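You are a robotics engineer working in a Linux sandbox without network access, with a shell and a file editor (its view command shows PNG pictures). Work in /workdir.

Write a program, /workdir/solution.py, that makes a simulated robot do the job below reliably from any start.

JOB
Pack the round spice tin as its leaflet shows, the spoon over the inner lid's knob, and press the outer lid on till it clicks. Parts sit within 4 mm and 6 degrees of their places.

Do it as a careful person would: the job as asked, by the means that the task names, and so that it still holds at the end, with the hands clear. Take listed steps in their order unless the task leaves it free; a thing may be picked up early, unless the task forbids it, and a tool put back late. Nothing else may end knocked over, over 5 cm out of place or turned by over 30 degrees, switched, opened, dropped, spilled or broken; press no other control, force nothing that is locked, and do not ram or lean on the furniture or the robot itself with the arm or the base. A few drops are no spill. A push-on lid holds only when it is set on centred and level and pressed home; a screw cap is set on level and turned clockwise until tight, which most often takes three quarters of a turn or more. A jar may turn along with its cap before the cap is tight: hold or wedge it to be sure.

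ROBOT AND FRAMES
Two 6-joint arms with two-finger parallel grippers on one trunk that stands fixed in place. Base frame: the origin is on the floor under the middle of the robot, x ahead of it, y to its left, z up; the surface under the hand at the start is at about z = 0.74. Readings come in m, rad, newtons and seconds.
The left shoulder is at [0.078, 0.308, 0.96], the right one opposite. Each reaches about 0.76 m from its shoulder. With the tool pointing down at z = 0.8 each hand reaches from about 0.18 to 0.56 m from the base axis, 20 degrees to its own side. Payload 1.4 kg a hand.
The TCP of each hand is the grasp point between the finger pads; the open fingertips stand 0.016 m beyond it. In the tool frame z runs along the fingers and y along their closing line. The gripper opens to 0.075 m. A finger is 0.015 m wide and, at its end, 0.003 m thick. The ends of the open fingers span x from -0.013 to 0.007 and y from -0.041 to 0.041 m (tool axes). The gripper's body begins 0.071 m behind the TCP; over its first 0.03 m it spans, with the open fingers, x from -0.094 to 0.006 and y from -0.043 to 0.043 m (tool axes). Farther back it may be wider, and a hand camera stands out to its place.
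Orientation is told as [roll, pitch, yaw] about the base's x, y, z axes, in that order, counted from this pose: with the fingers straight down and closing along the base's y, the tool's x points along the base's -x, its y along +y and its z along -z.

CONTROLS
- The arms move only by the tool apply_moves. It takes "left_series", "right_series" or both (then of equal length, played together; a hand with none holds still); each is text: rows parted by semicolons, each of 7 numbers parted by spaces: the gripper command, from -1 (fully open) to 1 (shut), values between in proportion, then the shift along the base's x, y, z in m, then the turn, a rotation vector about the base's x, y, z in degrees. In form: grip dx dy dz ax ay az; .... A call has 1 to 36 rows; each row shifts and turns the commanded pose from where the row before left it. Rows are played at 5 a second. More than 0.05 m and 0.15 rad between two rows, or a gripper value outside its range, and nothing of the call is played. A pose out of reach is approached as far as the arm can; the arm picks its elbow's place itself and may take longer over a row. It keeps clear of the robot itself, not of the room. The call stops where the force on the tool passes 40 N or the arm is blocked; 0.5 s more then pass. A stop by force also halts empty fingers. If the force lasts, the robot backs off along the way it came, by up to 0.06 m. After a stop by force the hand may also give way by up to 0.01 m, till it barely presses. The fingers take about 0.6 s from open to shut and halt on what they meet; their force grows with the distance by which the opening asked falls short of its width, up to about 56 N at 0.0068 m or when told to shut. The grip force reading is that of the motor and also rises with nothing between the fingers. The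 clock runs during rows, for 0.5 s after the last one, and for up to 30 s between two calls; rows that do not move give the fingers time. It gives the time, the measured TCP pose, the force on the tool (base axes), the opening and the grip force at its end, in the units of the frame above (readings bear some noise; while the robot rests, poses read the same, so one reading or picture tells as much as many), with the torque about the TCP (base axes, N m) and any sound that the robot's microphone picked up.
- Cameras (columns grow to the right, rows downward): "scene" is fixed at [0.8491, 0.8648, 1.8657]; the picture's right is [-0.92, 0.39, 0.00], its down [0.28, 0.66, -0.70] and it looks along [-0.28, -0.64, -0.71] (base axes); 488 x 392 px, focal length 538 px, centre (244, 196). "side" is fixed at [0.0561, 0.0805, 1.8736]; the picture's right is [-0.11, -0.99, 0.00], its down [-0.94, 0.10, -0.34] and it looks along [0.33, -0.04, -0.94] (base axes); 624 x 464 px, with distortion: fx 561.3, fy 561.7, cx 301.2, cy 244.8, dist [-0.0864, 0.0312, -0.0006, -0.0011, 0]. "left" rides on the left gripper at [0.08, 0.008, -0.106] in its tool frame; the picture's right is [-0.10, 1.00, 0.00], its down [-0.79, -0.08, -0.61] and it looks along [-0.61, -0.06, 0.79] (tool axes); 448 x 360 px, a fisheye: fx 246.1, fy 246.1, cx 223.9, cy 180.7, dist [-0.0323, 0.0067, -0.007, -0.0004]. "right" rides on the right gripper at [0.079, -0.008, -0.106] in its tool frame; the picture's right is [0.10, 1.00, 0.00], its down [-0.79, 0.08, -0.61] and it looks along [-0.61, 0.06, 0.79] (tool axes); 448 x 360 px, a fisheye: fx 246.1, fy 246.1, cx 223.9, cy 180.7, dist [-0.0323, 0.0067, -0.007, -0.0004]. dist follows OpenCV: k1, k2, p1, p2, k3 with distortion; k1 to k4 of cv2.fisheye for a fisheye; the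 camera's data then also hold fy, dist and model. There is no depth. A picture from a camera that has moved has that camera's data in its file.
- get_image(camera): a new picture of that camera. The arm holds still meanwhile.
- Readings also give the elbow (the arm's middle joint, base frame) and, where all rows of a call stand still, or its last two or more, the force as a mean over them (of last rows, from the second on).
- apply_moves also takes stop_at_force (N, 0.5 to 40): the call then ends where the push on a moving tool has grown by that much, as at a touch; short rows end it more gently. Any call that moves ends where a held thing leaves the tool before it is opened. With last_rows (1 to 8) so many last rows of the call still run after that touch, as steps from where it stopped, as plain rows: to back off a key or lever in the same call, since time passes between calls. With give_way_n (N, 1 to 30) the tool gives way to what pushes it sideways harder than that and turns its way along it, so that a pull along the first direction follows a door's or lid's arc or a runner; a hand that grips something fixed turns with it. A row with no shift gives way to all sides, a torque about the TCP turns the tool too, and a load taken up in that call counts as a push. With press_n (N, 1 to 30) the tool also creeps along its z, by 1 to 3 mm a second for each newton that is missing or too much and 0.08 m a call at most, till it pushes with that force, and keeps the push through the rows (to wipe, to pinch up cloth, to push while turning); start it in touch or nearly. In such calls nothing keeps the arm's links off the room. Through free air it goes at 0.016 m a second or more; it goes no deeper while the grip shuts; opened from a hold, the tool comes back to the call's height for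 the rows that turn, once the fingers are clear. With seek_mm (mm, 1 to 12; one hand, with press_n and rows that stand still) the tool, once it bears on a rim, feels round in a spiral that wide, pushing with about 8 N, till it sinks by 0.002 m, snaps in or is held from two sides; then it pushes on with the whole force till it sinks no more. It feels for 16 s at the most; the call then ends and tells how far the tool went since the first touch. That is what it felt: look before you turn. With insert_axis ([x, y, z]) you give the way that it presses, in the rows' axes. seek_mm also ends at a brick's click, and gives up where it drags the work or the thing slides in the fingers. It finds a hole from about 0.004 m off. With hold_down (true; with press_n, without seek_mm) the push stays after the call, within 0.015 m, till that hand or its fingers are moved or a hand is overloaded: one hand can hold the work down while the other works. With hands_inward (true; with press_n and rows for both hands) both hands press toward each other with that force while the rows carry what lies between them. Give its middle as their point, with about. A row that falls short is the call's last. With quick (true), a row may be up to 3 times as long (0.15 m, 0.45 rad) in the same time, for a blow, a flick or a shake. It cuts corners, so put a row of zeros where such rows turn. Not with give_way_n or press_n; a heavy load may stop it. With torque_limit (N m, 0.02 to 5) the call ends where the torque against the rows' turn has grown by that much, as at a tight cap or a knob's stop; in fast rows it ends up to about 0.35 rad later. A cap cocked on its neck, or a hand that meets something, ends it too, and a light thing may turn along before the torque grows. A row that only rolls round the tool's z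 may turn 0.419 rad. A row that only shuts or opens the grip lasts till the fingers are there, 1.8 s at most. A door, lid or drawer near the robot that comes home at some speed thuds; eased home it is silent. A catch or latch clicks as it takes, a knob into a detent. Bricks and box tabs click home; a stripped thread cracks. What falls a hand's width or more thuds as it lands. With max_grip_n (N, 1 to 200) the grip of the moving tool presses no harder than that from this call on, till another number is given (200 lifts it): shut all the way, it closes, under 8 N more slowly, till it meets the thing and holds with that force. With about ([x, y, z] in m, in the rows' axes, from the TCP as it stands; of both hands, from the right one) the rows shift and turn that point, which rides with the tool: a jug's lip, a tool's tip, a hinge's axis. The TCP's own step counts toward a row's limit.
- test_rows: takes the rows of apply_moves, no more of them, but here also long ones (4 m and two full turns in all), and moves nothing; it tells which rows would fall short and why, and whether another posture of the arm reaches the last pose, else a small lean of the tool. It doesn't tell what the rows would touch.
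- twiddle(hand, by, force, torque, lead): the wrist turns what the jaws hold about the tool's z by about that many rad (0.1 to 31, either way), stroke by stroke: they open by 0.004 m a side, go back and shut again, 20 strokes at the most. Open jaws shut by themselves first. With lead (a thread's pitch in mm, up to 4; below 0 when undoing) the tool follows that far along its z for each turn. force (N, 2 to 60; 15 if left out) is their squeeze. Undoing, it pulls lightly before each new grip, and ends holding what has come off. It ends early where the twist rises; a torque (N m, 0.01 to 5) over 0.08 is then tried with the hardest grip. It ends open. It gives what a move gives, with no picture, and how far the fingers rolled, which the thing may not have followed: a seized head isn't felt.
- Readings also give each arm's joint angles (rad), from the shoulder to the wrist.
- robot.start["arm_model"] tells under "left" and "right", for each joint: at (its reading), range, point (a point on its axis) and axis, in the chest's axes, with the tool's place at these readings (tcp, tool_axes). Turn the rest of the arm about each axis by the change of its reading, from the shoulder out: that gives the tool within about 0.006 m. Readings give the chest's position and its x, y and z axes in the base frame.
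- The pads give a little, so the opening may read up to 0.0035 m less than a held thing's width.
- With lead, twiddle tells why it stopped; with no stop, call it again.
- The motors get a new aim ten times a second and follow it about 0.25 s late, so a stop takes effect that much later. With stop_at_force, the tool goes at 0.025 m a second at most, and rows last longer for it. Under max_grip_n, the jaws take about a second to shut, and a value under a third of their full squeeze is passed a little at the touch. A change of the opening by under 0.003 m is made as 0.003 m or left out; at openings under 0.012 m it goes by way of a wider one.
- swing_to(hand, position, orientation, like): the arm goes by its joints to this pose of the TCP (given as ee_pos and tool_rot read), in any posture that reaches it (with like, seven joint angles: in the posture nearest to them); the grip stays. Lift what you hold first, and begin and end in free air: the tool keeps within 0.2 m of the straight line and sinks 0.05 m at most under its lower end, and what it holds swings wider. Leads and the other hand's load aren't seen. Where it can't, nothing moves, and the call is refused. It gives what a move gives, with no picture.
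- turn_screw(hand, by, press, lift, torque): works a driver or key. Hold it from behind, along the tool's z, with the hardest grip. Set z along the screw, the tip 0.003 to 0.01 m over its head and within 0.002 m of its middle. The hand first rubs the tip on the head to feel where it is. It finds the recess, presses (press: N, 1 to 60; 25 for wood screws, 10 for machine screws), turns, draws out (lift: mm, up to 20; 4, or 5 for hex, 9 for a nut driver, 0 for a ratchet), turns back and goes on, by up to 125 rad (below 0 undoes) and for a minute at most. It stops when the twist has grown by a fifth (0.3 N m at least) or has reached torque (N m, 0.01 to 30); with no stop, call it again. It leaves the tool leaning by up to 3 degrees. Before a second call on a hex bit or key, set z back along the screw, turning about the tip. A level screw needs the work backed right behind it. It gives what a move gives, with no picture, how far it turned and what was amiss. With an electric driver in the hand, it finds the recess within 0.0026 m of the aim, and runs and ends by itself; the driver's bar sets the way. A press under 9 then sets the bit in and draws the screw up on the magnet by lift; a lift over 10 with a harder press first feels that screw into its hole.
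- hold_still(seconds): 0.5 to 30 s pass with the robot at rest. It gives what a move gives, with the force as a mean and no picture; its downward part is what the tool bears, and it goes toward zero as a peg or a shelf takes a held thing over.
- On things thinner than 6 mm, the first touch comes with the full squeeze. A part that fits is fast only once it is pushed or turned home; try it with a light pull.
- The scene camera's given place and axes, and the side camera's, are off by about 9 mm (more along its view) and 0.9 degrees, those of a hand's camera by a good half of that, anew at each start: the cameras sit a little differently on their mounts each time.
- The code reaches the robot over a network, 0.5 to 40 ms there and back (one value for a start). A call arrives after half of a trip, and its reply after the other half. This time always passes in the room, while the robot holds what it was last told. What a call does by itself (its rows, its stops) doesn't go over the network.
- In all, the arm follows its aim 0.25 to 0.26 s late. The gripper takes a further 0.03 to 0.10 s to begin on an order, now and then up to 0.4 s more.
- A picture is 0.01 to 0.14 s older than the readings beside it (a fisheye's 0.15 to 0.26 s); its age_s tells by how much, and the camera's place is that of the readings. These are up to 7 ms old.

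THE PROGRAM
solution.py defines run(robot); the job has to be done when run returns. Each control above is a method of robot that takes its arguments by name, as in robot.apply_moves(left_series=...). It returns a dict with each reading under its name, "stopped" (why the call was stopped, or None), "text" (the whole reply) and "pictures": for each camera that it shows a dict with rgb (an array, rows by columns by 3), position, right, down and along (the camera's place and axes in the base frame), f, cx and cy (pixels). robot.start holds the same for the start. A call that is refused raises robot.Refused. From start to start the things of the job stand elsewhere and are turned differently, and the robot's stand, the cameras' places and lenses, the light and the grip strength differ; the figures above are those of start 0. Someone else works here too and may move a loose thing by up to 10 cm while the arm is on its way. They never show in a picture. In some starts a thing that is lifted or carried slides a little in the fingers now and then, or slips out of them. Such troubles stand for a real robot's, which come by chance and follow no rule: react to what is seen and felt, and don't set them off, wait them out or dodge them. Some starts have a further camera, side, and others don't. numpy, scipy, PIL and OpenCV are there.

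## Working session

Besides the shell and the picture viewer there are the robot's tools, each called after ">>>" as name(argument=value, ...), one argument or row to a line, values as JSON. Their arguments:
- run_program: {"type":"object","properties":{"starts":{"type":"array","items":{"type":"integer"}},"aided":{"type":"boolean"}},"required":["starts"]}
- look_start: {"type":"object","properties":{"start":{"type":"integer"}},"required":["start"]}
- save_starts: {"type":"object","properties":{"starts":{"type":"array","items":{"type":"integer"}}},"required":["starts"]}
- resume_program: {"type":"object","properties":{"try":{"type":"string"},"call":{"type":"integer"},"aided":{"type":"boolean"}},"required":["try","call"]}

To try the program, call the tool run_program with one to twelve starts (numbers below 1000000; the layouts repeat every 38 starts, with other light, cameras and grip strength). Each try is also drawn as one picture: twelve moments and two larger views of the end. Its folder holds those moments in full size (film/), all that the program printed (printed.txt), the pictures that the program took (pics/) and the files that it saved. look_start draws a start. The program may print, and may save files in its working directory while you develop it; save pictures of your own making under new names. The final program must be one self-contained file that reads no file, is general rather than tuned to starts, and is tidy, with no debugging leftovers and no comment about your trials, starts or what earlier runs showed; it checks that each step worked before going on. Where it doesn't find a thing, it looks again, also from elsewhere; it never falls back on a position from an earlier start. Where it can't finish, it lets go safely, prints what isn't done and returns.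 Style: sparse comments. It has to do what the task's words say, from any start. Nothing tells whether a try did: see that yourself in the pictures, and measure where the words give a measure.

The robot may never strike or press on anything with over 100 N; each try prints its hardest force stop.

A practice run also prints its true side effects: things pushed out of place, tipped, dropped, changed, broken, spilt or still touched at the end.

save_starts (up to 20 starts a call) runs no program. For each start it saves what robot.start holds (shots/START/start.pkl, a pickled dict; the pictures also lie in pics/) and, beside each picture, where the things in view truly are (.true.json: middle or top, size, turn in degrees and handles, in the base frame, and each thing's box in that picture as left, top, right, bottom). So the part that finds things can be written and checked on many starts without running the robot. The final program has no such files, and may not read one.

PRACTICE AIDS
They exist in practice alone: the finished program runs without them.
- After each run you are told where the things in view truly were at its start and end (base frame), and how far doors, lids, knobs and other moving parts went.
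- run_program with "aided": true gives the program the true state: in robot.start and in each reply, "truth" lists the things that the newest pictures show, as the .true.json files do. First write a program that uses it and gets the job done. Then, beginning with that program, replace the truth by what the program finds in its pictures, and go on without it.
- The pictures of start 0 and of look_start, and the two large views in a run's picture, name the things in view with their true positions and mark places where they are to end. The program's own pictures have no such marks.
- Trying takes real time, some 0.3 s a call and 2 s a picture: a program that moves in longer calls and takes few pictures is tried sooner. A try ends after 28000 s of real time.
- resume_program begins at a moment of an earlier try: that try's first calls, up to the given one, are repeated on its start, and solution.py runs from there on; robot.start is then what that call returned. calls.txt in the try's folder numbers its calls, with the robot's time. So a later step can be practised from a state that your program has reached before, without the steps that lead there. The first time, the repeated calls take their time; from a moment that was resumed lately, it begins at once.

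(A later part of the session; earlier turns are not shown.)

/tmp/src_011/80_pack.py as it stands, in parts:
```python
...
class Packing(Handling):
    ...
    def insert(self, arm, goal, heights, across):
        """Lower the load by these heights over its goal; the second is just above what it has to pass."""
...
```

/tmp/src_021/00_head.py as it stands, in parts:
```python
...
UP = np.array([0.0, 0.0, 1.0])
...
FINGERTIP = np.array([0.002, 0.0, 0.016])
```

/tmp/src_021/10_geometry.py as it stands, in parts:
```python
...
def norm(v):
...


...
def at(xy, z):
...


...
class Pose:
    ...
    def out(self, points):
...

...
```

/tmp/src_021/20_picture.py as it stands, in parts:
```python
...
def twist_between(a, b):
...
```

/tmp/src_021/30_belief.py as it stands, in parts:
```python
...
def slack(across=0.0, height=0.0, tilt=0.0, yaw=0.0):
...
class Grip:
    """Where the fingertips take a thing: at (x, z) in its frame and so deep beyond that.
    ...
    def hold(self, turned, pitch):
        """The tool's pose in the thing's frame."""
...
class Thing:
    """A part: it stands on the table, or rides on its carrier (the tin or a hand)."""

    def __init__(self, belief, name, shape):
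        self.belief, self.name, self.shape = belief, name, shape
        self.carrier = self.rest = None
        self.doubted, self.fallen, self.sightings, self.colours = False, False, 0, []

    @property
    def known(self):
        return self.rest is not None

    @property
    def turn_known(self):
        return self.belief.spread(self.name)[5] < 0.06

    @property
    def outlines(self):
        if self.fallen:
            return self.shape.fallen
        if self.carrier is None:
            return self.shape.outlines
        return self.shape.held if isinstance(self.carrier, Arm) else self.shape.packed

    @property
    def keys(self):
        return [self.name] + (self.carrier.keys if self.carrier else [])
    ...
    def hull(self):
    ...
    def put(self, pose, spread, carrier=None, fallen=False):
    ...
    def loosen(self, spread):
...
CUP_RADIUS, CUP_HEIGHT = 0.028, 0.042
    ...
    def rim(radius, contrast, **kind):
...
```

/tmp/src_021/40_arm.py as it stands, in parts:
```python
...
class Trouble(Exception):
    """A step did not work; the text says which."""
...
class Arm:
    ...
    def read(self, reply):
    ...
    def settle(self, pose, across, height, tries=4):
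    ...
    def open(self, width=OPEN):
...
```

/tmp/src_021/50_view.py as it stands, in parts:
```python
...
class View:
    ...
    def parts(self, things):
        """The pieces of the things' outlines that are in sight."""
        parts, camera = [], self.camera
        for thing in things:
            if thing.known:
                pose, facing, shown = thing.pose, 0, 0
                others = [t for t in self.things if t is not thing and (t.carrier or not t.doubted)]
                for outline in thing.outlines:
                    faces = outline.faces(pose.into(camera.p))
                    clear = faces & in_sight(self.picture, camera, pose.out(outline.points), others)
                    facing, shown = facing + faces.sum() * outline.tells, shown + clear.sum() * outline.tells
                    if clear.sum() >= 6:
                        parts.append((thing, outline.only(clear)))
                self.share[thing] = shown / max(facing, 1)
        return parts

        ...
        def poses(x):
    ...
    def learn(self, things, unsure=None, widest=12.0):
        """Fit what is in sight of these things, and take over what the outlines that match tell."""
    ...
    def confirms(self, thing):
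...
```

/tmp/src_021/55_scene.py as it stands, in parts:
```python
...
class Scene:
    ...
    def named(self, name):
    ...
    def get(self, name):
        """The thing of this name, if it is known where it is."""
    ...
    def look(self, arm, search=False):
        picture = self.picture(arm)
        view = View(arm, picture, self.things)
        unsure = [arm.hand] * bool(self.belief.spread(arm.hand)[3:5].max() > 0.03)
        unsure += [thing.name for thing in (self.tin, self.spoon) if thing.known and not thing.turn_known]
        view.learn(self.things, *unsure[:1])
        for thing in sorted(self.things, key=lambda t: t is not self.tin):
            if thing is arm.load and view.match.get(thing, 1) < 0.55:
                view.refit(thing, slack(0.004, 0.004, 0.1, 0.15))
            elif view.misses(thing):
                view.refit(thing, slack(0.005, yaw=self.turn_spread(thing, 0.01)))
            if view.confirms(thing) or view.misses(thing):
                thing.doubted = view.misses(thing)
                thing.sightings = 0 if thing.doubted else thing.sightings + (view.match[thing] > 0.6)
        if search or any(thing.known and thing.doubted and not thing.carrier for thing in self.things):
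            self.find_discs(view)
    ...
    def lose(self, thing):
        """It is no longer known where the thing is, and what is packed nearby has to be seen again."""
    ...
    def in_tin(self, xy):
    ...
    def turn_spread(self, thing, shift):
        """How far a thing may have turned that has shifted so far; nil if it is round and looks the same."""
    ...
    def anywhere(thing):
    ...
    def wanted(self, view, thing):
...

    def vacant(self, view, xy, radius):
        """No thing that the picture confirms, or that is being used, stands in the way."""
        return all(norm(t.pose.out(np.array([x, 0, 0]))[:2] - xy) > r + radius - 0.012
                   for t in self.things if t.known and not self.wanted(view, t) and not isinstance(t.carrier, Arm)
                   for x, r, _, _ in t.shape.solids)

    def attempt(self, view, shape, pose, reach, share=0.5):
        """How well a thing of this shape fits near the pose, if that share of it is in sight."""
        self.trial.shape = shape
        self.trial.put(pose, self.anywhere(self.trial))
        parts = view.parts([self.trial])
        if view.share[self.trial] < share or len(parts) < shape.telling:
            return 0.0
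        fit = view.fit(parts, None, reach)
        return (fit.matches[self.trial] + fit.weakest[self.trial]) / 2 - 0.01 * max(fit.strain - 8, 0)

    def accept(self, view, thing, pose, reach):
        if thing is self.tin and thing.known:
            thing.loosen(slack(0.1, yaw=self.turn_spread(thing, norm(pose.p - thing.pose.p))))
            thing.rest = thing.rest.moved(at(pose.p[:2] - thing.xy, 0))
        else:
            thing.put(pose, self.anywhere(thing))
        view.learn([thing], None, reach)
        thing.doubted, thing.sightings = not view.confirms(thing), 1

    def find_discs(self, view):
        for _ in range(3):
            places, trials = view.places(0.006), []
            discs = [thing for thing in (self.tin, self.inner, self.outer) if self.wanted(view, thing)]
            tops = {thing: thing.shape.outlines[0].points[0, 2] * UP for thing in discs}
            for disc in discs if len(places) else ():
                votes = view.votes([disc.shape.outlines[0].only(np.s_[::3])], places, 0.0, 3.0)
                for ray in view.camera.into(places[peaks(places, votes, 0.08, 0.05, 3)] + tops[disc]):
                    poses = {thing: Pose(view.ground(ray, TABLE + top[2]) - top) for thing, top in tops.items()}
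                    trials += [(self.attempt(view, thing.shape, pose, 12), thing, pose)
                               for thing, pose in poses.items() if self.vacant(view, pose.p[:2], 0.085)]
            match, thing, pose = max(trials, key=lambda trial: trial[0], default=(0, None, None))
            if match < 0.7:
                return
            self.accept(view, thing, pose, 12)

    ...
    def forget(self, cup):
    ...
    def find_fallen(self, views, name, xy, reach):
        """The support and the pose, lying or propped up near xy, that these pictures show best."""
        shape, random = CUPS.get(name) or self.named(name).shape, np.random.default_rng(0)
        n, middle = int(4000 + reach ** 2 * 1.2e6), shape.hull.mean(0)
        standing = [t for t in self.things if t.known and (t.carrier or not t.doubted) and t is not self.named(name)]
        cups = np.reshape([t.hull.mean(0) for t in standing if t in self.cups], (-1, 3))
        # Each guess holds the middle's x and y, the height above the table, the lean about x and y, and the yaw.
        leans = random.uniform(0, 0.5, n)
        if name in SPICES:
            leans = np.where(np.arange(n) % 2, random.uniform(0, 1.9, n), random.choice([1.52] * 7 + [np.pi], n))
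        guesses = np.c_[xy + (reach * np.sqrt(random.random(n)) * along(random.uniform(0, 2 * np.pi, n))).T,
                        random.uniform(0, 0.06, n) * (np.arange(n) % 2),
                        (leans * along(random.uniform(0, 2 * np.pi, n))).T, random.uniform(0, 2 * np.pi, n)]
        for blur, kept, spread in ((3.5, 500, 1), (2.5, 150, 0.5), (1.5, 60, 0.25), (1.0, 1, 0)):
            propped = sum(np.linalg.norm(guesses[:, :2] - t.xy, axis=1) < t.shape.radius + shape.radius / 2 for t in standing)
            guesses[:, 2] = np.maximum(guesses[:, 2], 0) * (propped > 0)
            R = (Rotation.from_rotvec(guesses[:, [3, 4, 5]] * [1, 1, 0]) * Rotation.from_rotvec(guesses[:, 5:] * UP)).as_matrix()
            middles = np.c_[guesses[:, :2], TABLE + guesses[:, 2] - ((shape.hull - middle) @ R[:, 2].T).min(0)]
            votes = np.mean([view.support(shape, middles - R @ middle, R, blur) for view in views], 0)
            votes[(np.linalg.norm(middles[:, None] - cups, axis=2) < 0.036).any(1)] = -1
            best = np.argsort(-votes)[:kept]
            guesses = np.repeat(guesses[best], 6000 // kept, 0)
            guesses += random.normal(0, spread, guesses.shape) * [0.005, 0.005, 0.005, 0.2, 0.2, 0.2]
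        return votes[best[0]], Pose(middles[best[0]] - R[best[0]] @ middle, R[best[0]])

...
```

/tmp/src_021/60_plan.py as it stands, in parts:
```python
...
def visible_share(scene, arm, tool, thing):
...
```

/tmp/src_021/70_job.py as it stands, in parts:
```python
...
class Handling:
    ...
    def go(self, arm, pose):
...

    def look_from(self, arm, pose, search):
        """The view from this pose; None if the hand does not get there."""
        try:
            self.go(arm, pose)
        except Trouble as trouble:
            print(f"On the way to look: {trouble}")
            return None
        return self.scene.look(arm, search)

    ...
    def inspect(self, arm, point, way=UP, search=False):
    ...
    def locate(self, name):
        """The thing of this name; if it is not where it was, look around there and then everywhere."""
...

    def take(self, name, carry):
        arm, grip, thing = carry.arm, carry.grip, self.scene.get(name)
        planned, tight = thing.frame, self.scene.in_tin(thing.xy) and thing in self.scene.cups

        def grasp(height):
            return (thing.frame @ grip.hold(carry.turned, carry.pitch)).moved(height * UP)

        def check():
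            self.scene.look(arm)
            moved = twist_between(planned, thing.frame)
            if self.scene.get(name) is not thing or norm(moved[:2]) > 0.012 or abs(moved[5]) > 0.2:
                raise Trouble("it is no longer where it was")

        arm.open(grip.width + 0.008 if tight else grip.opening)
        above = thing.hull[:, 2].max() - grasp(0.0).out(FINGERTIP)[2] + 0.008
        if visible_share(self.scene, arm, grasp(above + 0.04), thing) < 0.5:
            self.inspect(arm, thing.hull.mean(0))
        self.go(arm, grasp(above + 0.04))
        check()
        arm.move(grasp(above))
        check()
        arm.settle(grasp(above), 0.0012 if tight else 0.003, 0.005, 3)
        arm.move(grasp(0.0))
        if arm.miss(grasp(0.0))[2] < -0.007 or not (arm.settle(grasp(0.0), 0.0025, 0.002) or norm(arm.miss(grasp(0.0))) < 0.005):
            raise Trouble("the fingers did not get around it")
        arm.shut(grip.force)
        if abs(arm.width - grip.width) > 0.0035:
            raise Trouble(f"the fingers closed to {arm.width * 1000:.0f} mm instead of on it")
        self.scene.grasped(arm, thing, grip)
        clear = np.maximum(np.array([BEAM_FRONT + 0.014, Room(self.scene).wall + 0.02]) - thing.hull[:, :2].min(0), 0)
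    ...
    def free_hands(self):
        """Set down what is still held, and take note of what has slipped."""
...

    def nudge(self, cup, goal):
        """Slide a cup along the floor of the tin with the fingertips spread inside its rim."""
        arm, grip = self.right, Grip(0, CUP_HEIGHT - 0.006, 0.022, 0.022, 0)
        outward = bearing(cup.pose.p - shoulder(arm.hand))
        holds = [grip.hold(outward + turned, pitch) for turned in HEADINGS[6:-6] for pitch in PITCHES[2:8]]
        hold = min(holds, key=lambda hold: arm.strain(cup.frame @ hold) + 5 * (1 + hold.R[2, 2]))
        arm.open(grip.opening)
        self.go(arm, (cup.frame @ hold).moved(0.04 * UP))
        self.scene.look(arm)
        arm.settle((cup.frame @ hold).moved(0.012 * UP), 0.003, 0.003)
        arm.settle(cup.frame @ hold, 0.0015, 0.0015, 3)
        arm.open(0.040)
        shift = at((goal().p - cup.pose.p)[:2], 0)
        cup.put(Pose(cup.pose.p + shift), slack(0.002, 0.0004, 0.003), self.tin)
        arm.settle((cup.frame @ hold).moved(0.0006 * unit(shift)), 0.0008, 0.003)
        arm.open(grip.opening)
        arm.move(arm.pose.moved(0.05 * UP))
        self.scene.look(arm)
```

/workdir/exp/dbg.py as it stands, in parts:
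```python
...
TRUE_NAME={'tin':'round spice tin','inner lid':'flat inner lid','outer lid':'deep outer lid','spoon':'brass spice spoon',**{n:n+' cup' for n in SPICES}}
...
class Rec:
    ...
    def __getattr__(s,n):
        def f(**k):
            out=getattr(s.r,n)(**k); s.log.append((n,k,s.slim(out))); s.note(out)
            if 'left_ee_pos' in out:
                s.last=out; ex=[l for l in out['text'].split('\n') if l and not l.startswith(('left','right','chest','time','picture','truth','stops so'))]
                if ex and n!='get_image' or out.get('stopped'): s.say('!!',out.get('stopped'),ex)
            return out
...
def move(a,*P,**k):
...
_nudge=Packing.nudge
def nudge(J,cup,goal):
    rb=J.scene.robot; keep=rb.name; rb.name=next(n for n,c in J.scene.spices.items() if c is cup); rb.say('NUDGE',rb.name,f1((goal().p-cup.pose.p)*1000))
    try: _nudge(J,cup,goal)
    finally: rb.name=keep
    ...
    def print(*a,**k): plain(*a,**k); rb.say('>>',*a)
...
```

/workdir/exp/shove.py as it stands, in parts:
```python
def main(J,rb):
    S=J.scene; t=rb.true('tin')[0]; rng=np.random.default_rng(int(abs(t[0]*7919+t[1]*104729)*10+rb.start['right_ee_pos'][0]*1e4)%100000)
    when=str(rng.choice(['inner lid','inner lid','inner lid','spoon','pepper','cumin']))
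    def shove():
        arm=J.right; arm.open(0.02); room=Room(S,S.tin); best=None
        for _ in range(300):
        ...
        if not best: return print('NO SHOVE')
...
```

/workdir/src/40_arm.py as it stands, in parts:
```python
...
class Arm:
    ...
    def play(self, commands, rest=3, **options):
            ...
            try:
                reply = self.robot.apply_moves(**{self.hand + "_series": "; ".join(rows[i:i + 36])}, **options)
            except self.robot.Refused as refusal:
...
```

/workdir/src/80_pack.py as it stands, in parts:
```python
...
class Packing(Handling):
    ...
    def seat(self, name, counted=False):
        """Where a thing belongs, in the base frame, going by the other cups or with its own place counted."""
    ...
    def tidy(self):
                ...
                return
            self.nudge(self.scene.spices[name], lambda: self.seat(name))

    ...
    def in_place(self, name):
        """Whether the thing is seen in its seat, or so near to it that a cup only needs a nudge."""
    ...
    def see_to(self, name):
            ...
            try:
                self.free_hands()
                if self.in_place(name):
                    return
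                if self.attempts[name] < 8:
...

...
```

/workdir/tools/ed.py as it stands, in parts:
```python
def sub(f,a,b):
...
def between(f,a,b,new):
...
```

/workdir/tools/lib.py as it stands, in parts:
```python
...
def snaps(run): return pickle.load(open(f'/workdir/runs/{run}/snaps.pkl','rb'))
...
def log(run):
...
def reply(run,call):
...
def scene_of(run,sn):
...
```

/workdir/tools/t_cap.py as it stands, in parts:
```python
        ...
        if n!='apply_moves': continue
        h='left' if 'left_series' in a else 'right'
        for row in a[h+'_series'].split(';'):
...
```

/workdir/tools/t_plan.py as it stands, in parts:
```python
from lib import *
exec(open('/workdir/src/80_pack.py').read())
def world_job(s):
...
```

View /workdir/view/a.png

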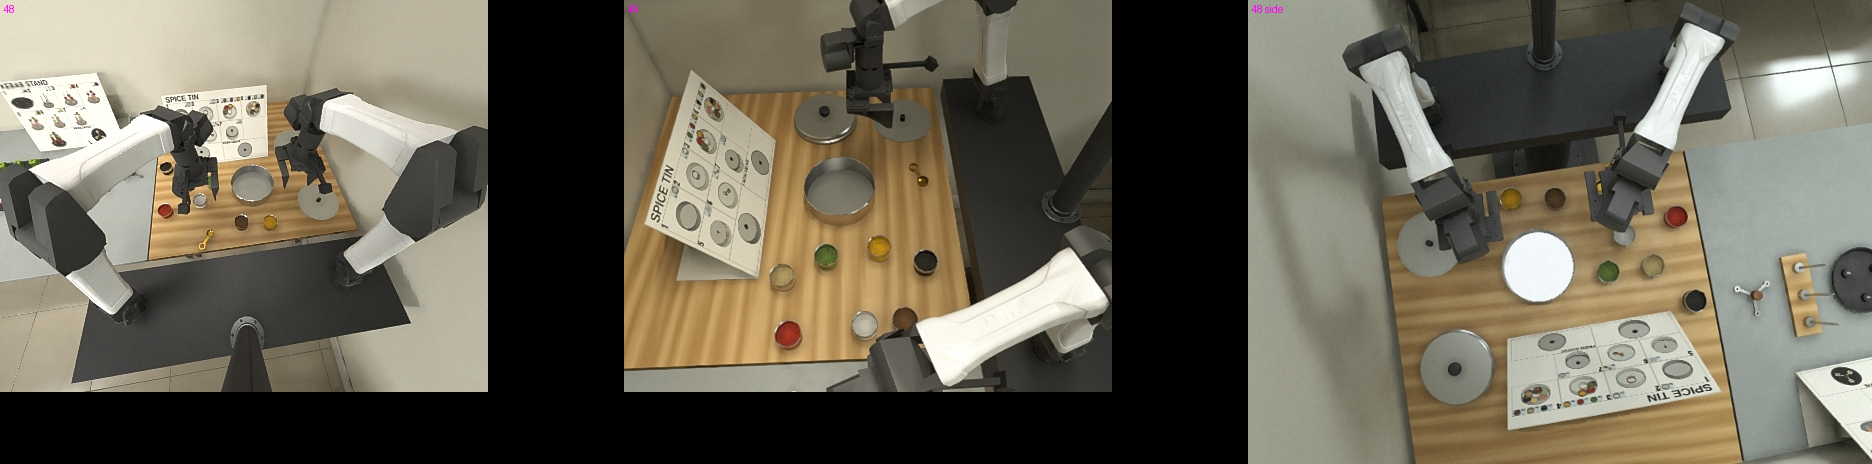

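```bash
cd /workdir; export OMP_NUM_THREADS=1 OPENBLAS_NUM_THREADS=1; python3 - <<'E'
import sys; sys.path.insert(0,'tools')
from ed import *
sub('30_belief.py','''    @property
    def turn_known(self):''','''    @property
    def astray(self):
        """It rides in a tin that is no longer where it was."""
        return isinstance(self.carrier, Thing) and self.carrier.doubted

    @property
    def trusted(self):
        return self.known and not (self.astray if self.carrier else self.doubted)

    @property
    def turn_known(self):''')
sub('50_view.py','if t is not thing and (t.carrier or not t.doubted)]','if t is not thing and t.trusted]')
sub('55_scene.py','''        view.learn(self.things, *unsure[:1])
        for thing in sorted(self.things, key=lambda t: t is not self.tin):
            if thing is arm.load''','''        view.learn([thing for thing in self.things if not thing.astray], *unsure[:1])
        for thing in self.things:
            if thing.astray:
                continue
            if thing is arm.load''')
between('55_scene.py','    def vacant(','    def attempt(','''    def vacant(self, view, xy, radius, hollow=False):
        """No thing that is packed or that the picture confirms is in the way; for the tin, its contents are not."""
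        others = [t for t in self.things if t.known and not self.wanted(view, t) and not isinstance(t.carrier, Arm)
                  and not (hollow and (t.carrier or t in self.cups and norm(t.xy - xy) < 0.07))]
        return all(norm(t.pose.out(np.array([x, 0, 0]))[:2] - xy) > r + radius - 0.012
                   for t in others for x, r, _, _ in t.shape.solids)

''')
between('55_scene.py','    def accept(self','    def find_discs(','''    def accept(self, view, thing, pose, reach):
        if thing is self.tin and thing.known:
            self.shift_tin(pose.p[:2])
        else:
            thing.put(pose, self.anywhere(thing))
        view.learn([thing], None, reach)
        thing.doubted, thing.sightings = not view.confirms(thing), 1

    def shift_tin(self, xy):
        """The tin is found elsewhere. Its contents came along, and may have been taken for other cups meanwhile."""
        shift = xy - self.tin.xy
        self.tin.loosen(slack(0.1, yaw=self.turn_spread(self.tin, norm(shift))))
        self.tin.rest = self.tin.rest.moved(at(shift, 0))
        for thing in list(self.things):
            if thing.carrier is self.tin and norm(shift) > 0.005:
                thing.doubted, thing.sightings = False, 0
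                thing.loosen(slack(0.0015))
            elif thing in self.cups and not thing.carrier and not thing.fallen and self.in_tin(thing.xy):
                self.forget(thing)

''')
sub('55_scene.py','''                    trials += [(self.attempt(view, thing.shape, pose, 12), thing, pose)
                               for thing, pose in poses.items() if self.vacant(view, pose.p[:2], 0.085)]''','''                    trials += [(self.attempt(view, thing.shape, pose, 12), thing, pose) for thing, pose in poses.items()
                               if self.vacant(view, pose.p[:2], 0.085, hollow=thing is self.tin)]''')
sub('55_scene.py','if t.known and (t.carrier or not t.doubted) and t is not self.named(name)]','if t.trusted and t is not self.named(name)]')
between('70_job.py','    def take(self','        arm.settle(grasp(above), 0.0012','''    def check(self, arm, name, thing, planned):
        """Make sure by eye that the thing still is where the hand is going for it."""
        self.scene.look(arm)
        moved = twist_between(planned, thing.frame)
        if self.scene.get(name) is not thing or thing.astray or norm(moved[:2]) > 0.012 or abs(moved[5]) > 0.2:
            raise Trouble("it is no longer where it was")

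    def take(self, name, carry):
        arm, grip, thing = carry.arm, carry.grip, self.scene.get(name)
        planned, tight = thing.frame, self.scene.in_tin(thing.xy) and thing in self.scene.cups

        def grasp(height):
            return (thing.frame @ grip.hold(carry.turned, carry.pitch)).moved(height * UP)

        arm.open(grip.width + 0.008 if tight else grip.opening)
        above = thing.hull[:, 2].max() - grasp(0.0).out(FINGERTIP)[2] + 0.008
        if visible_share(self.scene, arm, grasp(above + 0.04), thing) < 0.5:
            self.inspect(arm, thing.hull.mean(0))
        self.go(arm, grasp(above + 0.04))
        self.check(arm, name, thing, planned)
        arm.move(grasp(above))
        self.check(arm, name, thing, planned)
''')
sub('70_job.py','''    def nudge(self, cup, goal):
        """Slide a cup along the floor of the tin with the fingertips spread inside its rim."""
        arm, grip = self.right, Grip(0, CUP_HEIGHT - 0.006, 0.022, 0.022, 0)
''','''    def nudge(self, name, goal):
        """Slide a cup along the floor of the tin with the fingertips spread inside its rim."""
        arm, cup, grip = self.right, self.scene.get(name), Grip(0, CUP_HEIGHT - 0.006, 0.022, 0.022, 0)
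''')
sub('70_job.py','''        self.scene.look(arm)
        arm.settle((cup.frame @ hold).moved(0.012 * UP)''','''        self.check(arm, name, cup, cup.frame)
        if cup.doubted:
            raise Trouble(f"the {name} is not seen in the tin")
        arm.settle((cup.frame @ hold).moved(0.012 * UP)''')
sub('80_pack.py','self.nudge(self.scene.spices[name], lambda: self.seat(name))','self.nudge(name, lambda: self.seat(name))')
sub('80_pack.py','''                self.free_hands()
                if self.in_place(name):''','''                self.free_hands()
                self.locate("tin")
                if self.in_place(name):''')
sub('exp/dbg.py','''def nudge(J,cup,goal):
    rb=J.scene.robot; keep=rb.name; rb.name=next(n for n,c in J.scene.spices.items() if c is cup);''','''def nudge(J,name,goal):
    rb=J.scene.robot; keep=rb.name; rb.name=name; cup=J.scene.get(name);''')
sub('exp/dbg.py','try: _nudge(J,cup,goal)','try: _nudge(J,name,goal)')
sub('exp/dbg.py',"'truth','stops so'","'truth','head pan','stops so'")
E
cd tools; cat > t_moved2.py <<'E'
from lib import *
# follow a recorded sequence of pictures with the belief carried on
run=sys.argv[1]; a=int(sys.argv[2]); n=int(sys.argv[3]); SN=[s for s in snaps(run) if s['call']>a][:n]; L=log(run)
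S,_=scene_of(run,SN[0]); last=SN[0]['call']
for sn in SN:
    for c in range(last+1,sn['call']):
        if L[c][0]=='apply_moves': S.arms['left' if 'left_series' in L[c][1] else 'right'].read(L[c][2])
    last=sn['call']; arm=S.arms[sn['hand']]; S.robot.reply=reply(run,last)
    if sn['arms'][sn['hand']]['load'] or arm.load:
        if arm.load: S.lose(arm.load); arm.load=None
    tt=np.array(sn['truth'][TRUE_NAME['tin']]['centre']); v=S.look(arm,search='look_from' in sn['tag'])
    err={n:norm(c.xy-S.tin.xy-(np.array(sn['truth'][TRUE_NAME[n]]['centre'])-tt)[:2])*1000 for n,c in S.spices.items() if c.carrier is S.tin}
    print(sn['call'],sn['hand'][0],sn['tag'][:10].ljust(10),'off',((S.tin.xy-tt[:2])*1000).round(),'m%.2f'%v.match.get(S.tin,-1),'D' if S.tin.doubted else ' ','s',S.tin.sightings,'turn',int(S.tin.turn_known),'cups',len(S.cups),' '.join('%s%.0f'%(n[:2],e) for n,e in err.items()))
E
python3 t_moved2.py 022_start49 262 10;  python3 t_moved2.py 022_start54 305 2; python3 t_moved2.py 022_start58 196 12; python3 t_moved2.py 022_start39 294 10;python3 t_moved2.py 022_start56 363 12
```

```text
265 l check<take off [ 44. -31.] m0.00   s 70 turn 1 cups 7 tu10 fe11 ch10 sa0 pe11
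267 l check<take off [ 44. -31.] m0.00   s 70 turn 1 cups 7 tu10 fe11 ch10 sa0 pe11
271 l take<fetch off [ 44. -31.] m0.02   s 70 turn 1 cups 7 tu10 fe11 ch10 sa0 pe11
273 l set_down<f off [ 44. -31.] m0.08   s 70 turn 1 cups 7 tu10 fe11 ch10 sa0 pe11
275 l land<set_d off [ 44. -31.] m0.00   s 70 turn 1 cups 7 tu10 fe11 ch10 sa0 pe11
279 l release<se off [ 44. -31.] m0.01 D s 0 turn 1 cups 7 tu10 fe11 ch10 sa0 pe11
282 r look_from< off [ 1. -2.] m0.95   s 1 turn 0 cups 7 tu10 fe11 ch10 sa0 pe11
284 r look_from< off [ 2. -2.] m0.89   s 2 turn 1 cups 7 tu0 fe0 ch1 sa0 pe1
286 r look_from< off [ 1. -2.] m0.82   s 3 turn 1 cups 7 tu0 fe1 ch0 sa0 pe0
288 r look_from< off [ 2. -2.] m0.85   s 4 turn 1 cups 7 tu0 fe0 ch1 sa0 pe0
307 r nudge<nudg off [ 1. -1.] m0.89   s 1 turn 0 cups 7 pe2 tu1 fe0 cu2 ch1 sa0 co1
322 r nudge<nudg off [ 1. -1.] m0.86   s 2 turn 1 cups 7 pe1 tu1 fe1 cu1 ch1 sa0 co0
198 r check<take off [-80. -23.] m-1.00   s 55 turn 1 cups 7 tu2 fe1 pe1 sa1 ch2
200 r check<take off [-80. -23.] m-1.00   s 55 turn 1 cups 7 tu2 fe1 pe1 sa1 ch2
204 r take<fetch off [-80. -23.] m-1.00   s 55 turn 1 cups 8 tu2 fe1 pe1 sa1 ch2
206 r            off [-80. -23.] m0.02 D s 0 turn 1 cups 9 tu2 fe1 pe1 sa1 ch2
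208 r set_down<f off [-80. -23.] m0.05 D s 0 turn 1 cups 9 tu2 fe1 pe1 sa1 ch2
210 r land<set_d off [-80. -23.] m0.08 D s 0 turn 1 cups 9 tu2 fe1 pe1 sa1 ch2
214 r release<se off [-80. -23.] m0.08 D s 0 turn 1 cups 10 tu2 fe1 pe1 sa1 ch2
216 r look_from< off [ 0. -1.] m0.93   s 1 turn 0 cups 8 tu2 fe1 pe1 sa1 ch2
218 r look_from< off [ 0. -1.] m0.81   s 2 turn 1 cups 8 tu1 fe0 pe0 sa0 ch1
220 r look_from< off [-0. -1.] m0.84   s 3 turn 1 cups 8 tu1 fe0 pe0 sa0 ch1
222 r look_from< off [ 0. -1.] m0.86   s 4 turn 1 cups 7 tu1 fe0 pe0 sa0 ch1
225 l look_from< off [ 0. -1.] m-1.00   s 4 turn 1 cups 7 tu1 fe0 pe0 sa0 ch1
296 r nudge<nudg off [-3.  1.] m0.82   s 1 turn 0 cups 7 fe2 pe1 sa0 cu1 co1 ch2 tu2
308 r nudge<nudg off [-2.  1.] m0.95   s 2 turn 1 cups 7 fe1 pe1 sa0 cu1 co0 ch1 tu0
310 r look_from< off [-2.  1.] m0.90   s 3 turn 1 cups 7 fe1 pe1 sa0 cu1 co0 ch1 tu0
312 r look_from< off [-2.  1.] m0.94   s 4 turn 1 cups 7 fe1 pe1 sa0 cu1 co0 ch1 tu0
314 r look_from< off [-2.  1.] m0.99   s 5 turn 1 cups 7 fe1 pe1 sa0 cu1 co0 ch1 tu0
316 r look_from< off [-3.  1.] m0.95   s 6 turn 1 cups 7 fe0 pe1 sa0 cu0 co0 ch1 tu0
319 l look_from< off [-3.  1.] m-1.00   s 6 turn 1 cups 7 fe0 pe1 sa0 cu0 co0 ch1 tu0
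321 l look_from< off [-3.  1.] m-1.00   s 6 turn 1 cups 7 fe0 pe1 sa0 cu0 co0 ch1 tu0
323 l look_from< off [-3.  1.] m-1.00   s 6 turn 1 cups 7 fe1 pe1 sa0 cu0 co0 ch1 tu0
325 l look_from< off [-3.  1.] m0.56   s 6 turn 1 cups 7 fe0 pe1 sa0 cu0 co0 ch1 tu0
367 l check<take off [-65.  40.] m0.00   s 87 turn 1 cups 7 pe13 fe14 sa0 ch14 co13 tu14 cu13
369 l check<take off [-65.  40.] m0.03   s 87 turn 1 cups 7 pe13 fe14 sa0 ch14 co13 tu14 cu13
373 l take<fetch off [-65.  40.] m0.00   s 87 turn 1 cups 7 pe13 fe14 sa0 ch14 co13 tu14 cu13
375 l set_down<f off [-65.  40.] m0.02 D s 0 turn 1 cups 7 pe13 fe14 sa0 ch14 co13 tu14 cu13
377 l land<set_d off [-65.  40.] m0.04 D s 0 turn 1 cups 7 pe13 fe14 sa0 ch14 co13 tu14 cu13
381 l release<se off [-65.  40.] m0.00 D s 0 turn 1 cups 7 pe13 fe14 sa0 ch14 co13 tu14 cu13
384 r look_from< off [-2.  0.] m0.92   s 1 turn 0 cups 7 pe13 fe14 sa0 ch14 co13 tu14 cu13
386 r look_from< off [-1.  0.] m0.87   s 2 turn 0 cups 7 pe13 fe13 sa0 ch14 co13 tu13 cu13
388 r look_from< off [-1.  1.] m0.99   s 3 turn 0 cups 7 pe12 fe13 sa0 ch13 co12 tu13 cu12
390 r look_from< off [-1.  1.] m1.00   s 4 turn 0 cups 7 pe12 fe13 sa0 ch13 co13 tu13 cu12
393 l look_from< off [-1.  1.] m-1.00   s 4 turn 0 cups 7 pe12 fe13 sa0 ch13 co12 tu13 cu12
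395 l look_from< off [-1.  1.] m-1.00   s 4 turn 0 cups 7 pe12 fe13 sa0 ch13 co12 tu13 cu12
```

```bash
cd /workdir; python3 - <<'E'
import sys; sys.path.insert(0,'tools')
from ed import *
sub('55_scene.py','''        for thing in list(self.things):
            if thing.carrier is self.tin and norm(shift) > 0.005:''','''        for thing in list(self.things) if norm(shift) > 0.005 else ():
            if thing.carrier is self.tin:''')
s=open('exp/shove.py').read()
s=s.replace("when=str(rng.choice(['inner lid','inner lid','inner lid','spoon','pepper','cumin']))","when={469:'inner lid',456:'inner lid',399:'inner lid',466:'spoon',452:'cumin',462:'pepper',461:'spoon'}.get(int(round(t[0]*1000)))\n    if not when: return drops(J,rb)")
open('exp/mix.py','w').write(s+open('exp/drop3.py').read().replace('def main','def drops'))
E
python3 tools/build.py exp/dbg.py exp/mix.py; python3 -c "import ast;ast.parse(open('solution.py').read())"
```

```text
(no output)
```

>>> run_program(
  starts=[56,57,74,52,54,58,48,40,43,45,38,44],
  aided=true,
)

```text
start 56: the program ran to its end; ended at 959 s after 515 calls; force stops 0; side effects: none; picture: runs/023_start56/film.png
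truly, at the start (base frame, m): round spice tin middle [0.469, -0.123, 0.768], turned 78.0 degrees; salt cup middle [0.477, 0.101, 0.761], turned -116.0 degrees; turmeric cup middle [0.558, 0.194, 0.761], turned -1.0 degrees; chilli cup middle [0.469, 0.208, 0.761], turned 167.0 degrees; fenugreek cup middle [0.318, 0.112, 0.761], turned -65.0 degrees; cumin cup middle [0.338, 0.207, 0.761], turned 74.0 degrees; coriander cup middle [0.641, -0.011, 0.761], turned -70.0 degrees; pepper cup middle [0.3, -0.218, 0.761], turned 83.0 degrees; flat inner lid middle [0.387, -0.376, 0.751], turned -70.0 degrees; brass spice spoon middle [0.272, -0.099, 0.747], turned -108.0 degrees; deep outer lid middle [0.727, -0.371, 0.765], turned -18.0 degrees; upright skewer middle [0.575, 0.515, 0.82], turned -90.0 degrees; three-armed handle middle [0.637, 0.39, 0.756], turned -90.0 degrees; upright skewer middle [0.645, 0.515, 0.82], turned -90.0 degrees; skewer peg board middle [0.645, 0.515, 0.751], turned -90.0 degrees
truly, at the end (base frame, m): round spice tin middle [0.477, -0.063, 0.768], turned 87.0 degrees; salt cup middle [0.478, -0.063, 0.765], turned -127.0 degrees; turmeric cup middle [0.421, -0.054, 0.765], turned -144.0 degrees; cumin cup middle [0.534, -0.072, 0.765], turned 5.0 degrees; coriander cup middle [0.514, -0.017, 0.765], turned -96.0 degrees; pepper cup middle [0.456, -0.009, 0.765], turned 145.0 degrees; flat inner lid middle [0.478, -0.062, 0.797], turned -7.0 degrees; brass spice spoon middle [0.495, -0.041, 0.796], turned 51.0 degrees; deep outer lid middle [0.477, -0.063, 0.81], turned 19.0 degrees; upright skewer middle [0.575, 0.515, 0.82], turned -90.0 degrees; three-armed handle middle [0.637, 0.39, 0.756], turned -90.0 degrees; upright skewer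 middle [0.645, 0.515, 0.82], turned -90.0 degrees; skewer peg board middle [0.645, 0.515, 0.751], turned -90.0 degrees
chilli: it slipped from the fingers
SHOVE after inner lid 359 [  8.0  60.0   0.0] turned 9
spoon: it slipped from the fingers
ERR inn 1.4 out 0.0 spo 0.2 sal 1.0 fen 1.4 chi 1.0 tur 1.4 pep 0.1 cor 1.0 cum 0.4 spoonyaw -0.3 z 46 49 45
tin moved 61 nudges 3 calls 516 pics 153 t 959 cpu 68 MB 305

start 57: the program ran to its end; ended at 742 s after 421 calls; force stops 0; side effects: dabba cover is still touched; picture: runs/023_start57/film.png
truly, at the start (base frame, m): round spice tin middle [0.456, -0.182, 0.768], turned -87.0 degrees; salt cup middle [0.44, 0.08, 0.761], turned -53.0 degrees; turmeric cup middle [0.528, 0.169, 0.761], turned -79.0 degrees; chilli cup middle [0.29, 0.123, 0.761], turned 59.0 degrees; fenugreek cup middle [0.433, -0.015, 0.761], turned -83.0 degrees; cumin cup middle [0.298, 0.231, 0.761], turned -10.0 degrees; coriander cup middle [0.537, 0.025, 0.761], turned 73.0 degrees; pepper cup middle [0.271, -0.007, 0.761], turned -163.0 degrees; flat inner lid middle [0.335, -0.456, 0.751], turned -101.0 degrees; brass spice spoon middle [0.282, -0.165, 0.747], turned -157.0 degrees; deep outer lid middle [0.582, -0.432, 0.765], turned 149.0 degrees; upright skewer middle [0.525, 0.465, 0.82], turned -90.0 degrees; three-armed handle middle [0.587, 0.34, 0.756], turned -90.0 degrees; upright skewer middle [0.595, 0.465, 0.82], turned -90.0 degrees; skewer peg board middle [0.595, 0.465, 0.751], turned -90.0 degrees; upright skewer middle [0.665, 0.465, 0.82], turned -90.0 degrees
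truly, at the end (base frame, m): round spice tin middle [0.53, -0.168, 0.768], turned -77.0 degrees; salt cup middle [0.531, -0.167, 0.765], turned -71.0 degrees; turmeric cup middle [0.474, -0.154, 0.765], turned 165.0 degrees; chilli cup middle [0.491, -0.209, 0.765], turned 21.0 degrees; fenugreek cup middle [0.549, -0.222, 0.765], turned -40.0 degrees; cumin cup middle [0.587, -0.181, 0.765], turned -85.0 degrees; coriander cup middle [0.571, -0.125, 0.765], turned 75.0 degrees; pepper cup middle [0.514, -0.113, 0.765], turned -147.0 degrees; flat inner lid middle [0.284, -0.373, 0.965], turned -59.0 degrees; brass spice spoon middle [0.362, -0.027, 0.747], turned 43.0 degrees; deep outer lid middle [0.582, -0.432, 0.765], turned 149.0 degrees; upright skewer middle [0.525, 0.465, 0.82], turned -90.0 degrees; upright skewer middle [0.595, 0.465, 0.82], turned -90.0 degrees; three-armed handle middle [0.587, 0.34, 0.756], turned -90.0 degrees; skewer peg board middle [0.595, 0.465, 0.751], turned -90.0 degrees; upright skewer middle [0.665, 0.465, 0.82], turned -90.0 degrees
fenugreek: it slipped from the fingers
pepper: it slipped from the fingers
SHOVE after inner lid 355 [ 74.0  14.0   0.0] turned 10
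spoon: the tin is no longer where it was
spoon: the spot to set it down is taken
spoon: the spot to set it down is taken
spoon: the spot to set it down is taken
spoon: the spot to set it down is taken
spoon: the spot to set it down is taken
spoon: the spot to set it down is taken
spoon: the spot to set it down is taken
spoon: the spot to set it down is taken
On withdrawing: the spot to set it down is taken
On withdrawing: the spot to set it down is taken
Traceback (most recent call last):
  File "solution.py", line 2111, in run
    try: J=rb.job=Packing(rb); main(J,rb) if 'main' in globals() else (J.run(),J.withdraw(),J.left_to_do() and print('LEFT',J.left_to_do()))
                               ~~~~^^^^^^
  File "solution.py", line 2139, in main
    J.see_to(name)
    ~~~~~~~~^^^^^^
  File "solution.py", line 2011, in see_to
    raise GaveUp(f"the {name} could not be put in its place")
<run_path>.GaveUp: the spoon could not be put in its place

ERR inn 320.2 out 269.1 spo 224.6 sal 1.4 fen 2.6 chi 1.5 tur 1.0 pep 1.0 cor 1.5 cum 0.5 spoonyaw -3.9 z 198 0 0
tin moved 75 nudges 3 calls 422 pics 130 t 742 cpu 58 MB 286

start 74: the program ran to its end; ended at 811 s after 456 calls; force stops 0; side effects: none; picture: runs/023_start74/film.png
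truly, at the start (base frame, m): round spice tin middle [0.399, -0.1, 0.768], turned -67.0 degrees; salt cup middle [0.488, 0.231, 0.761], turned 173.0 degrees; turmeric cup middle [0.223, -0.161, 0.761], turned 154.0 degrees; chilli cup middle [0.579, 0.215, 0.761], turned -85.0 degrees; fenugreek cup middle [0.279, 0.19, 0.761], turned -149.0 degrees; cumin cup middle [0.305, 0.106, 0.761], turned -87.0 degrees; coriander cup middle [0.387, 0.122, 0.761], turned -179.0 degrees; pepper cup middle [0.527, 0.113, 0.761], turned -67.0 degrees; flat inner lid middle [0.356, -0.372, 0.751], turned -86.0 degrees; brass spice spoon middle [0.227, 0.011, 0.747], turned -129.0 degrees; deep outer lid middle [0.61, -0.417, 0.765], turned 129.0 degrees; upright skewer middle [0.525, 0.515, 0.82], turned -90.0 degrees; three-armed handle middle [0.587, 0.39, 0.756], turned -90.0 degrees; upright skewer middle [0.595, 0.515, 0.82], turned -90.0 degrees; skewer peg board middle [0.595, 0.515, 0.751], turned -90.0 degrees; upright skewer middle [0.665, 0.515, 0.82], turned -90.0 degrees
truly, at the end (base frame, m): round spice tin middle [0.405, -0.038, 0.768], turned -58.0 degrees; salt cup middle [0.405, -0.038, 0.765], turned 72.0 degrees; turmeric cup middle [0.347, -0.036, 0.765], turned 111.0 degrees; chilli cup middle [0.376, -0.089, 0.765], turned -178.0 degrees; fenugreek cup middle [0.433, -0.087, 0.765], turned -104.0 degrees; cumin cup middle [0.464, -0.037, 0.765], turned -162.0 degrees; coriander cup middle [0.435, 0.014, 0.765], turned -179.0 degrees; pepper cup middle [0.376, 0.013, 0.765], turned -77.0 degrees; flat inner lid middle [0.406, -0.038, 0.797], turned -29.0 degrees; brass spice spoon middle [0.421, -0.013, 0.796], turned 60.0 degrees; deep outer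 lid middle [0.405, -0.038, 0.81], turned 178.0 degrees; upright skewer middle [0.525, 0.515, 0.82], turned -90.0 degrees; three-armed handle middle [0.587, 0.39, 0.756], turned -90.0 degrees; upright skewer middle [0.595, 0.515, 0.82], turned -90.0 degrees; skewer peg board middle [0.595, 0.515, 0.751], turned -90.0 degrees; upright skewer middle [0.665, 0.515, 0.82], turned -90.0 degrees
SHOVE after inner lid 303 [  4.0  63.0   0.0] turned 10
spoon: the tin is no longer where it was
ERR inn 1.0 out 0.0 spo 1.8 sal 0.0 fen 1.6 chi 0.9 tur 1.8 pep 0.7 cor 2.0 cum 1.6 spoonyaw 0.2 z 46 49 45
tin moved 62 nudges 2 calls 457 pics 139 t 811 cpu 62 MB 287

start 52: the program ran to its end; ended at 1448 s after 745 calls; force stops 1, the hardest at 47 N; side effects: none; picture: runs/023_start52/film.png
truly, at the start (base frame, m): round spice tin middle [0.466, -0.086, 0.768], turned 6.0 degrees; salt cup middle [0.27, -0.002, 0.761], turned 88.0 degrees; turmeric cup middle [0.278, 0.125, 0.761], turned 117.0 degrees; chilli cup middle [0.618, 0.267, 0.761], turned 23.0 degrees; fenugreek cup middle [0.57, 0.082, 0.761], turned 80.0 degrees; cumin cup middle [0.516, 0.201, 0.761], turned 8.0 degrees; coriander cup middle [0.612, 0.181, 0.761], turned -8.0 degrees; pepper cup middle [0.37, 0.138, 0.761], turned -86.0 degrees; flat inner lid middle [0.329, -0.354, 0.751], turned -92.0 degrees; brass spice spoon middle [0.381, 0.231, 0.747], turned -135.0 degrees; deep outer lid middle [0.57, -0.336, 0.765], turned -94.0 degrees; upright skewer middle [0.575, 0.565, 0.82], turned -90.0 degrees; three-armed handle middle [0.637, 0.44, 0.756], turned -90.0 degrees; upright skewer middle [0.645, 0.565, 0.82], turned -90.0 degrees; skewer peg board middle [0.645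, 0.565, 0.751], turned -90.0 degrees
truly, at the end (base frame, m): round spice tin middle [0.531, -0.114, 0.768], turned -5.0 degrees; salt cup middle [0.53, -0.114, 0.765], turned 39.0 degrees; turmeric cup middle [0.479, -0.093, 0.765], turned 15.0 degrees; chilli cup middle [0.484, -0.149, 0.765], turned -75.0 degrees; fenugreek cup middle [0.538, -0.172, 0.765], turned 66.0 degrees; cumin cup middle [0.584, -0.136, 0.765], turned -96.0 degrees; coriander cup middle [0.578, -0.08, 0.765], turned -84.0 degrees; pepper cup middle [0.524, -0.056, 0.765], turned -58.0 degrees; flat inner lid middle [0.532, -0.114, 0.797], turned -38.0 degrees; brass spice spoon middle [0.534, -0.36, 0.747], turned -51.0 degrees; deep outer lid middle [0.428, 0.195, 0.765], turned -37.0 degrees; upright skewer middle [0.575, 0.565, 0.82], turned -90.0 degrees; three-armed handle middle [0.637, 0.44, 0.756], turned -90.0 degrees; upright skewer middle [0.645, 0.565, 0.82], turned -90.0 degrees
chilli: it is no longer where it was
SHOVE after spoon 402 [ 57.0 -29.0   0.0] turned -11
outer lid: it did not click
outer lid: it slipped from the fingers
  fallen outer lid 495 n4 0.56 tilt 24 dir 139 err[ 72.6 -33.9  53.7] true tilt 24
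  fallen outer lid 501 n3 0.58 tilt 25 dir 139 err[ 73.4 -34.8  55.0] true tilt 24
  fallen spoon 545 n4 0.36 tilt 16 dir -124 err[  1.0  -0.3   2.1] true tilt 0
  fallen spoon 551 n3 0.41 tilt 2 dir 39 err[ -0.1   0.4   2.2] true tilt 0
spoon: the fingers did not get around it
spoon: the fingers did not get around it
spoon: the fingers did not get around it
spoon: the fingers did not get around it
spoon: the fingers did not get around it
spoon: the fingers did not get around it
spoon: the fingers did not get around it
Traceback (most recent call last):
  File "solution.py", line 2111, in run
    try: J=rb.job=Packing(rb); main(J,rb) if 'main' in globals() else (J.run(),J.withdraw(),J.left_to_do() and print('LEFT',J.left_to_do()))
                               ~~~~^^^^^^
  File "solution.py", line 2139, in main
    J.see_to(name)
    ~~~~~~~~^^^^^^
  File "solution.py", line 2002, in see_to
    self.see_to(earlier)
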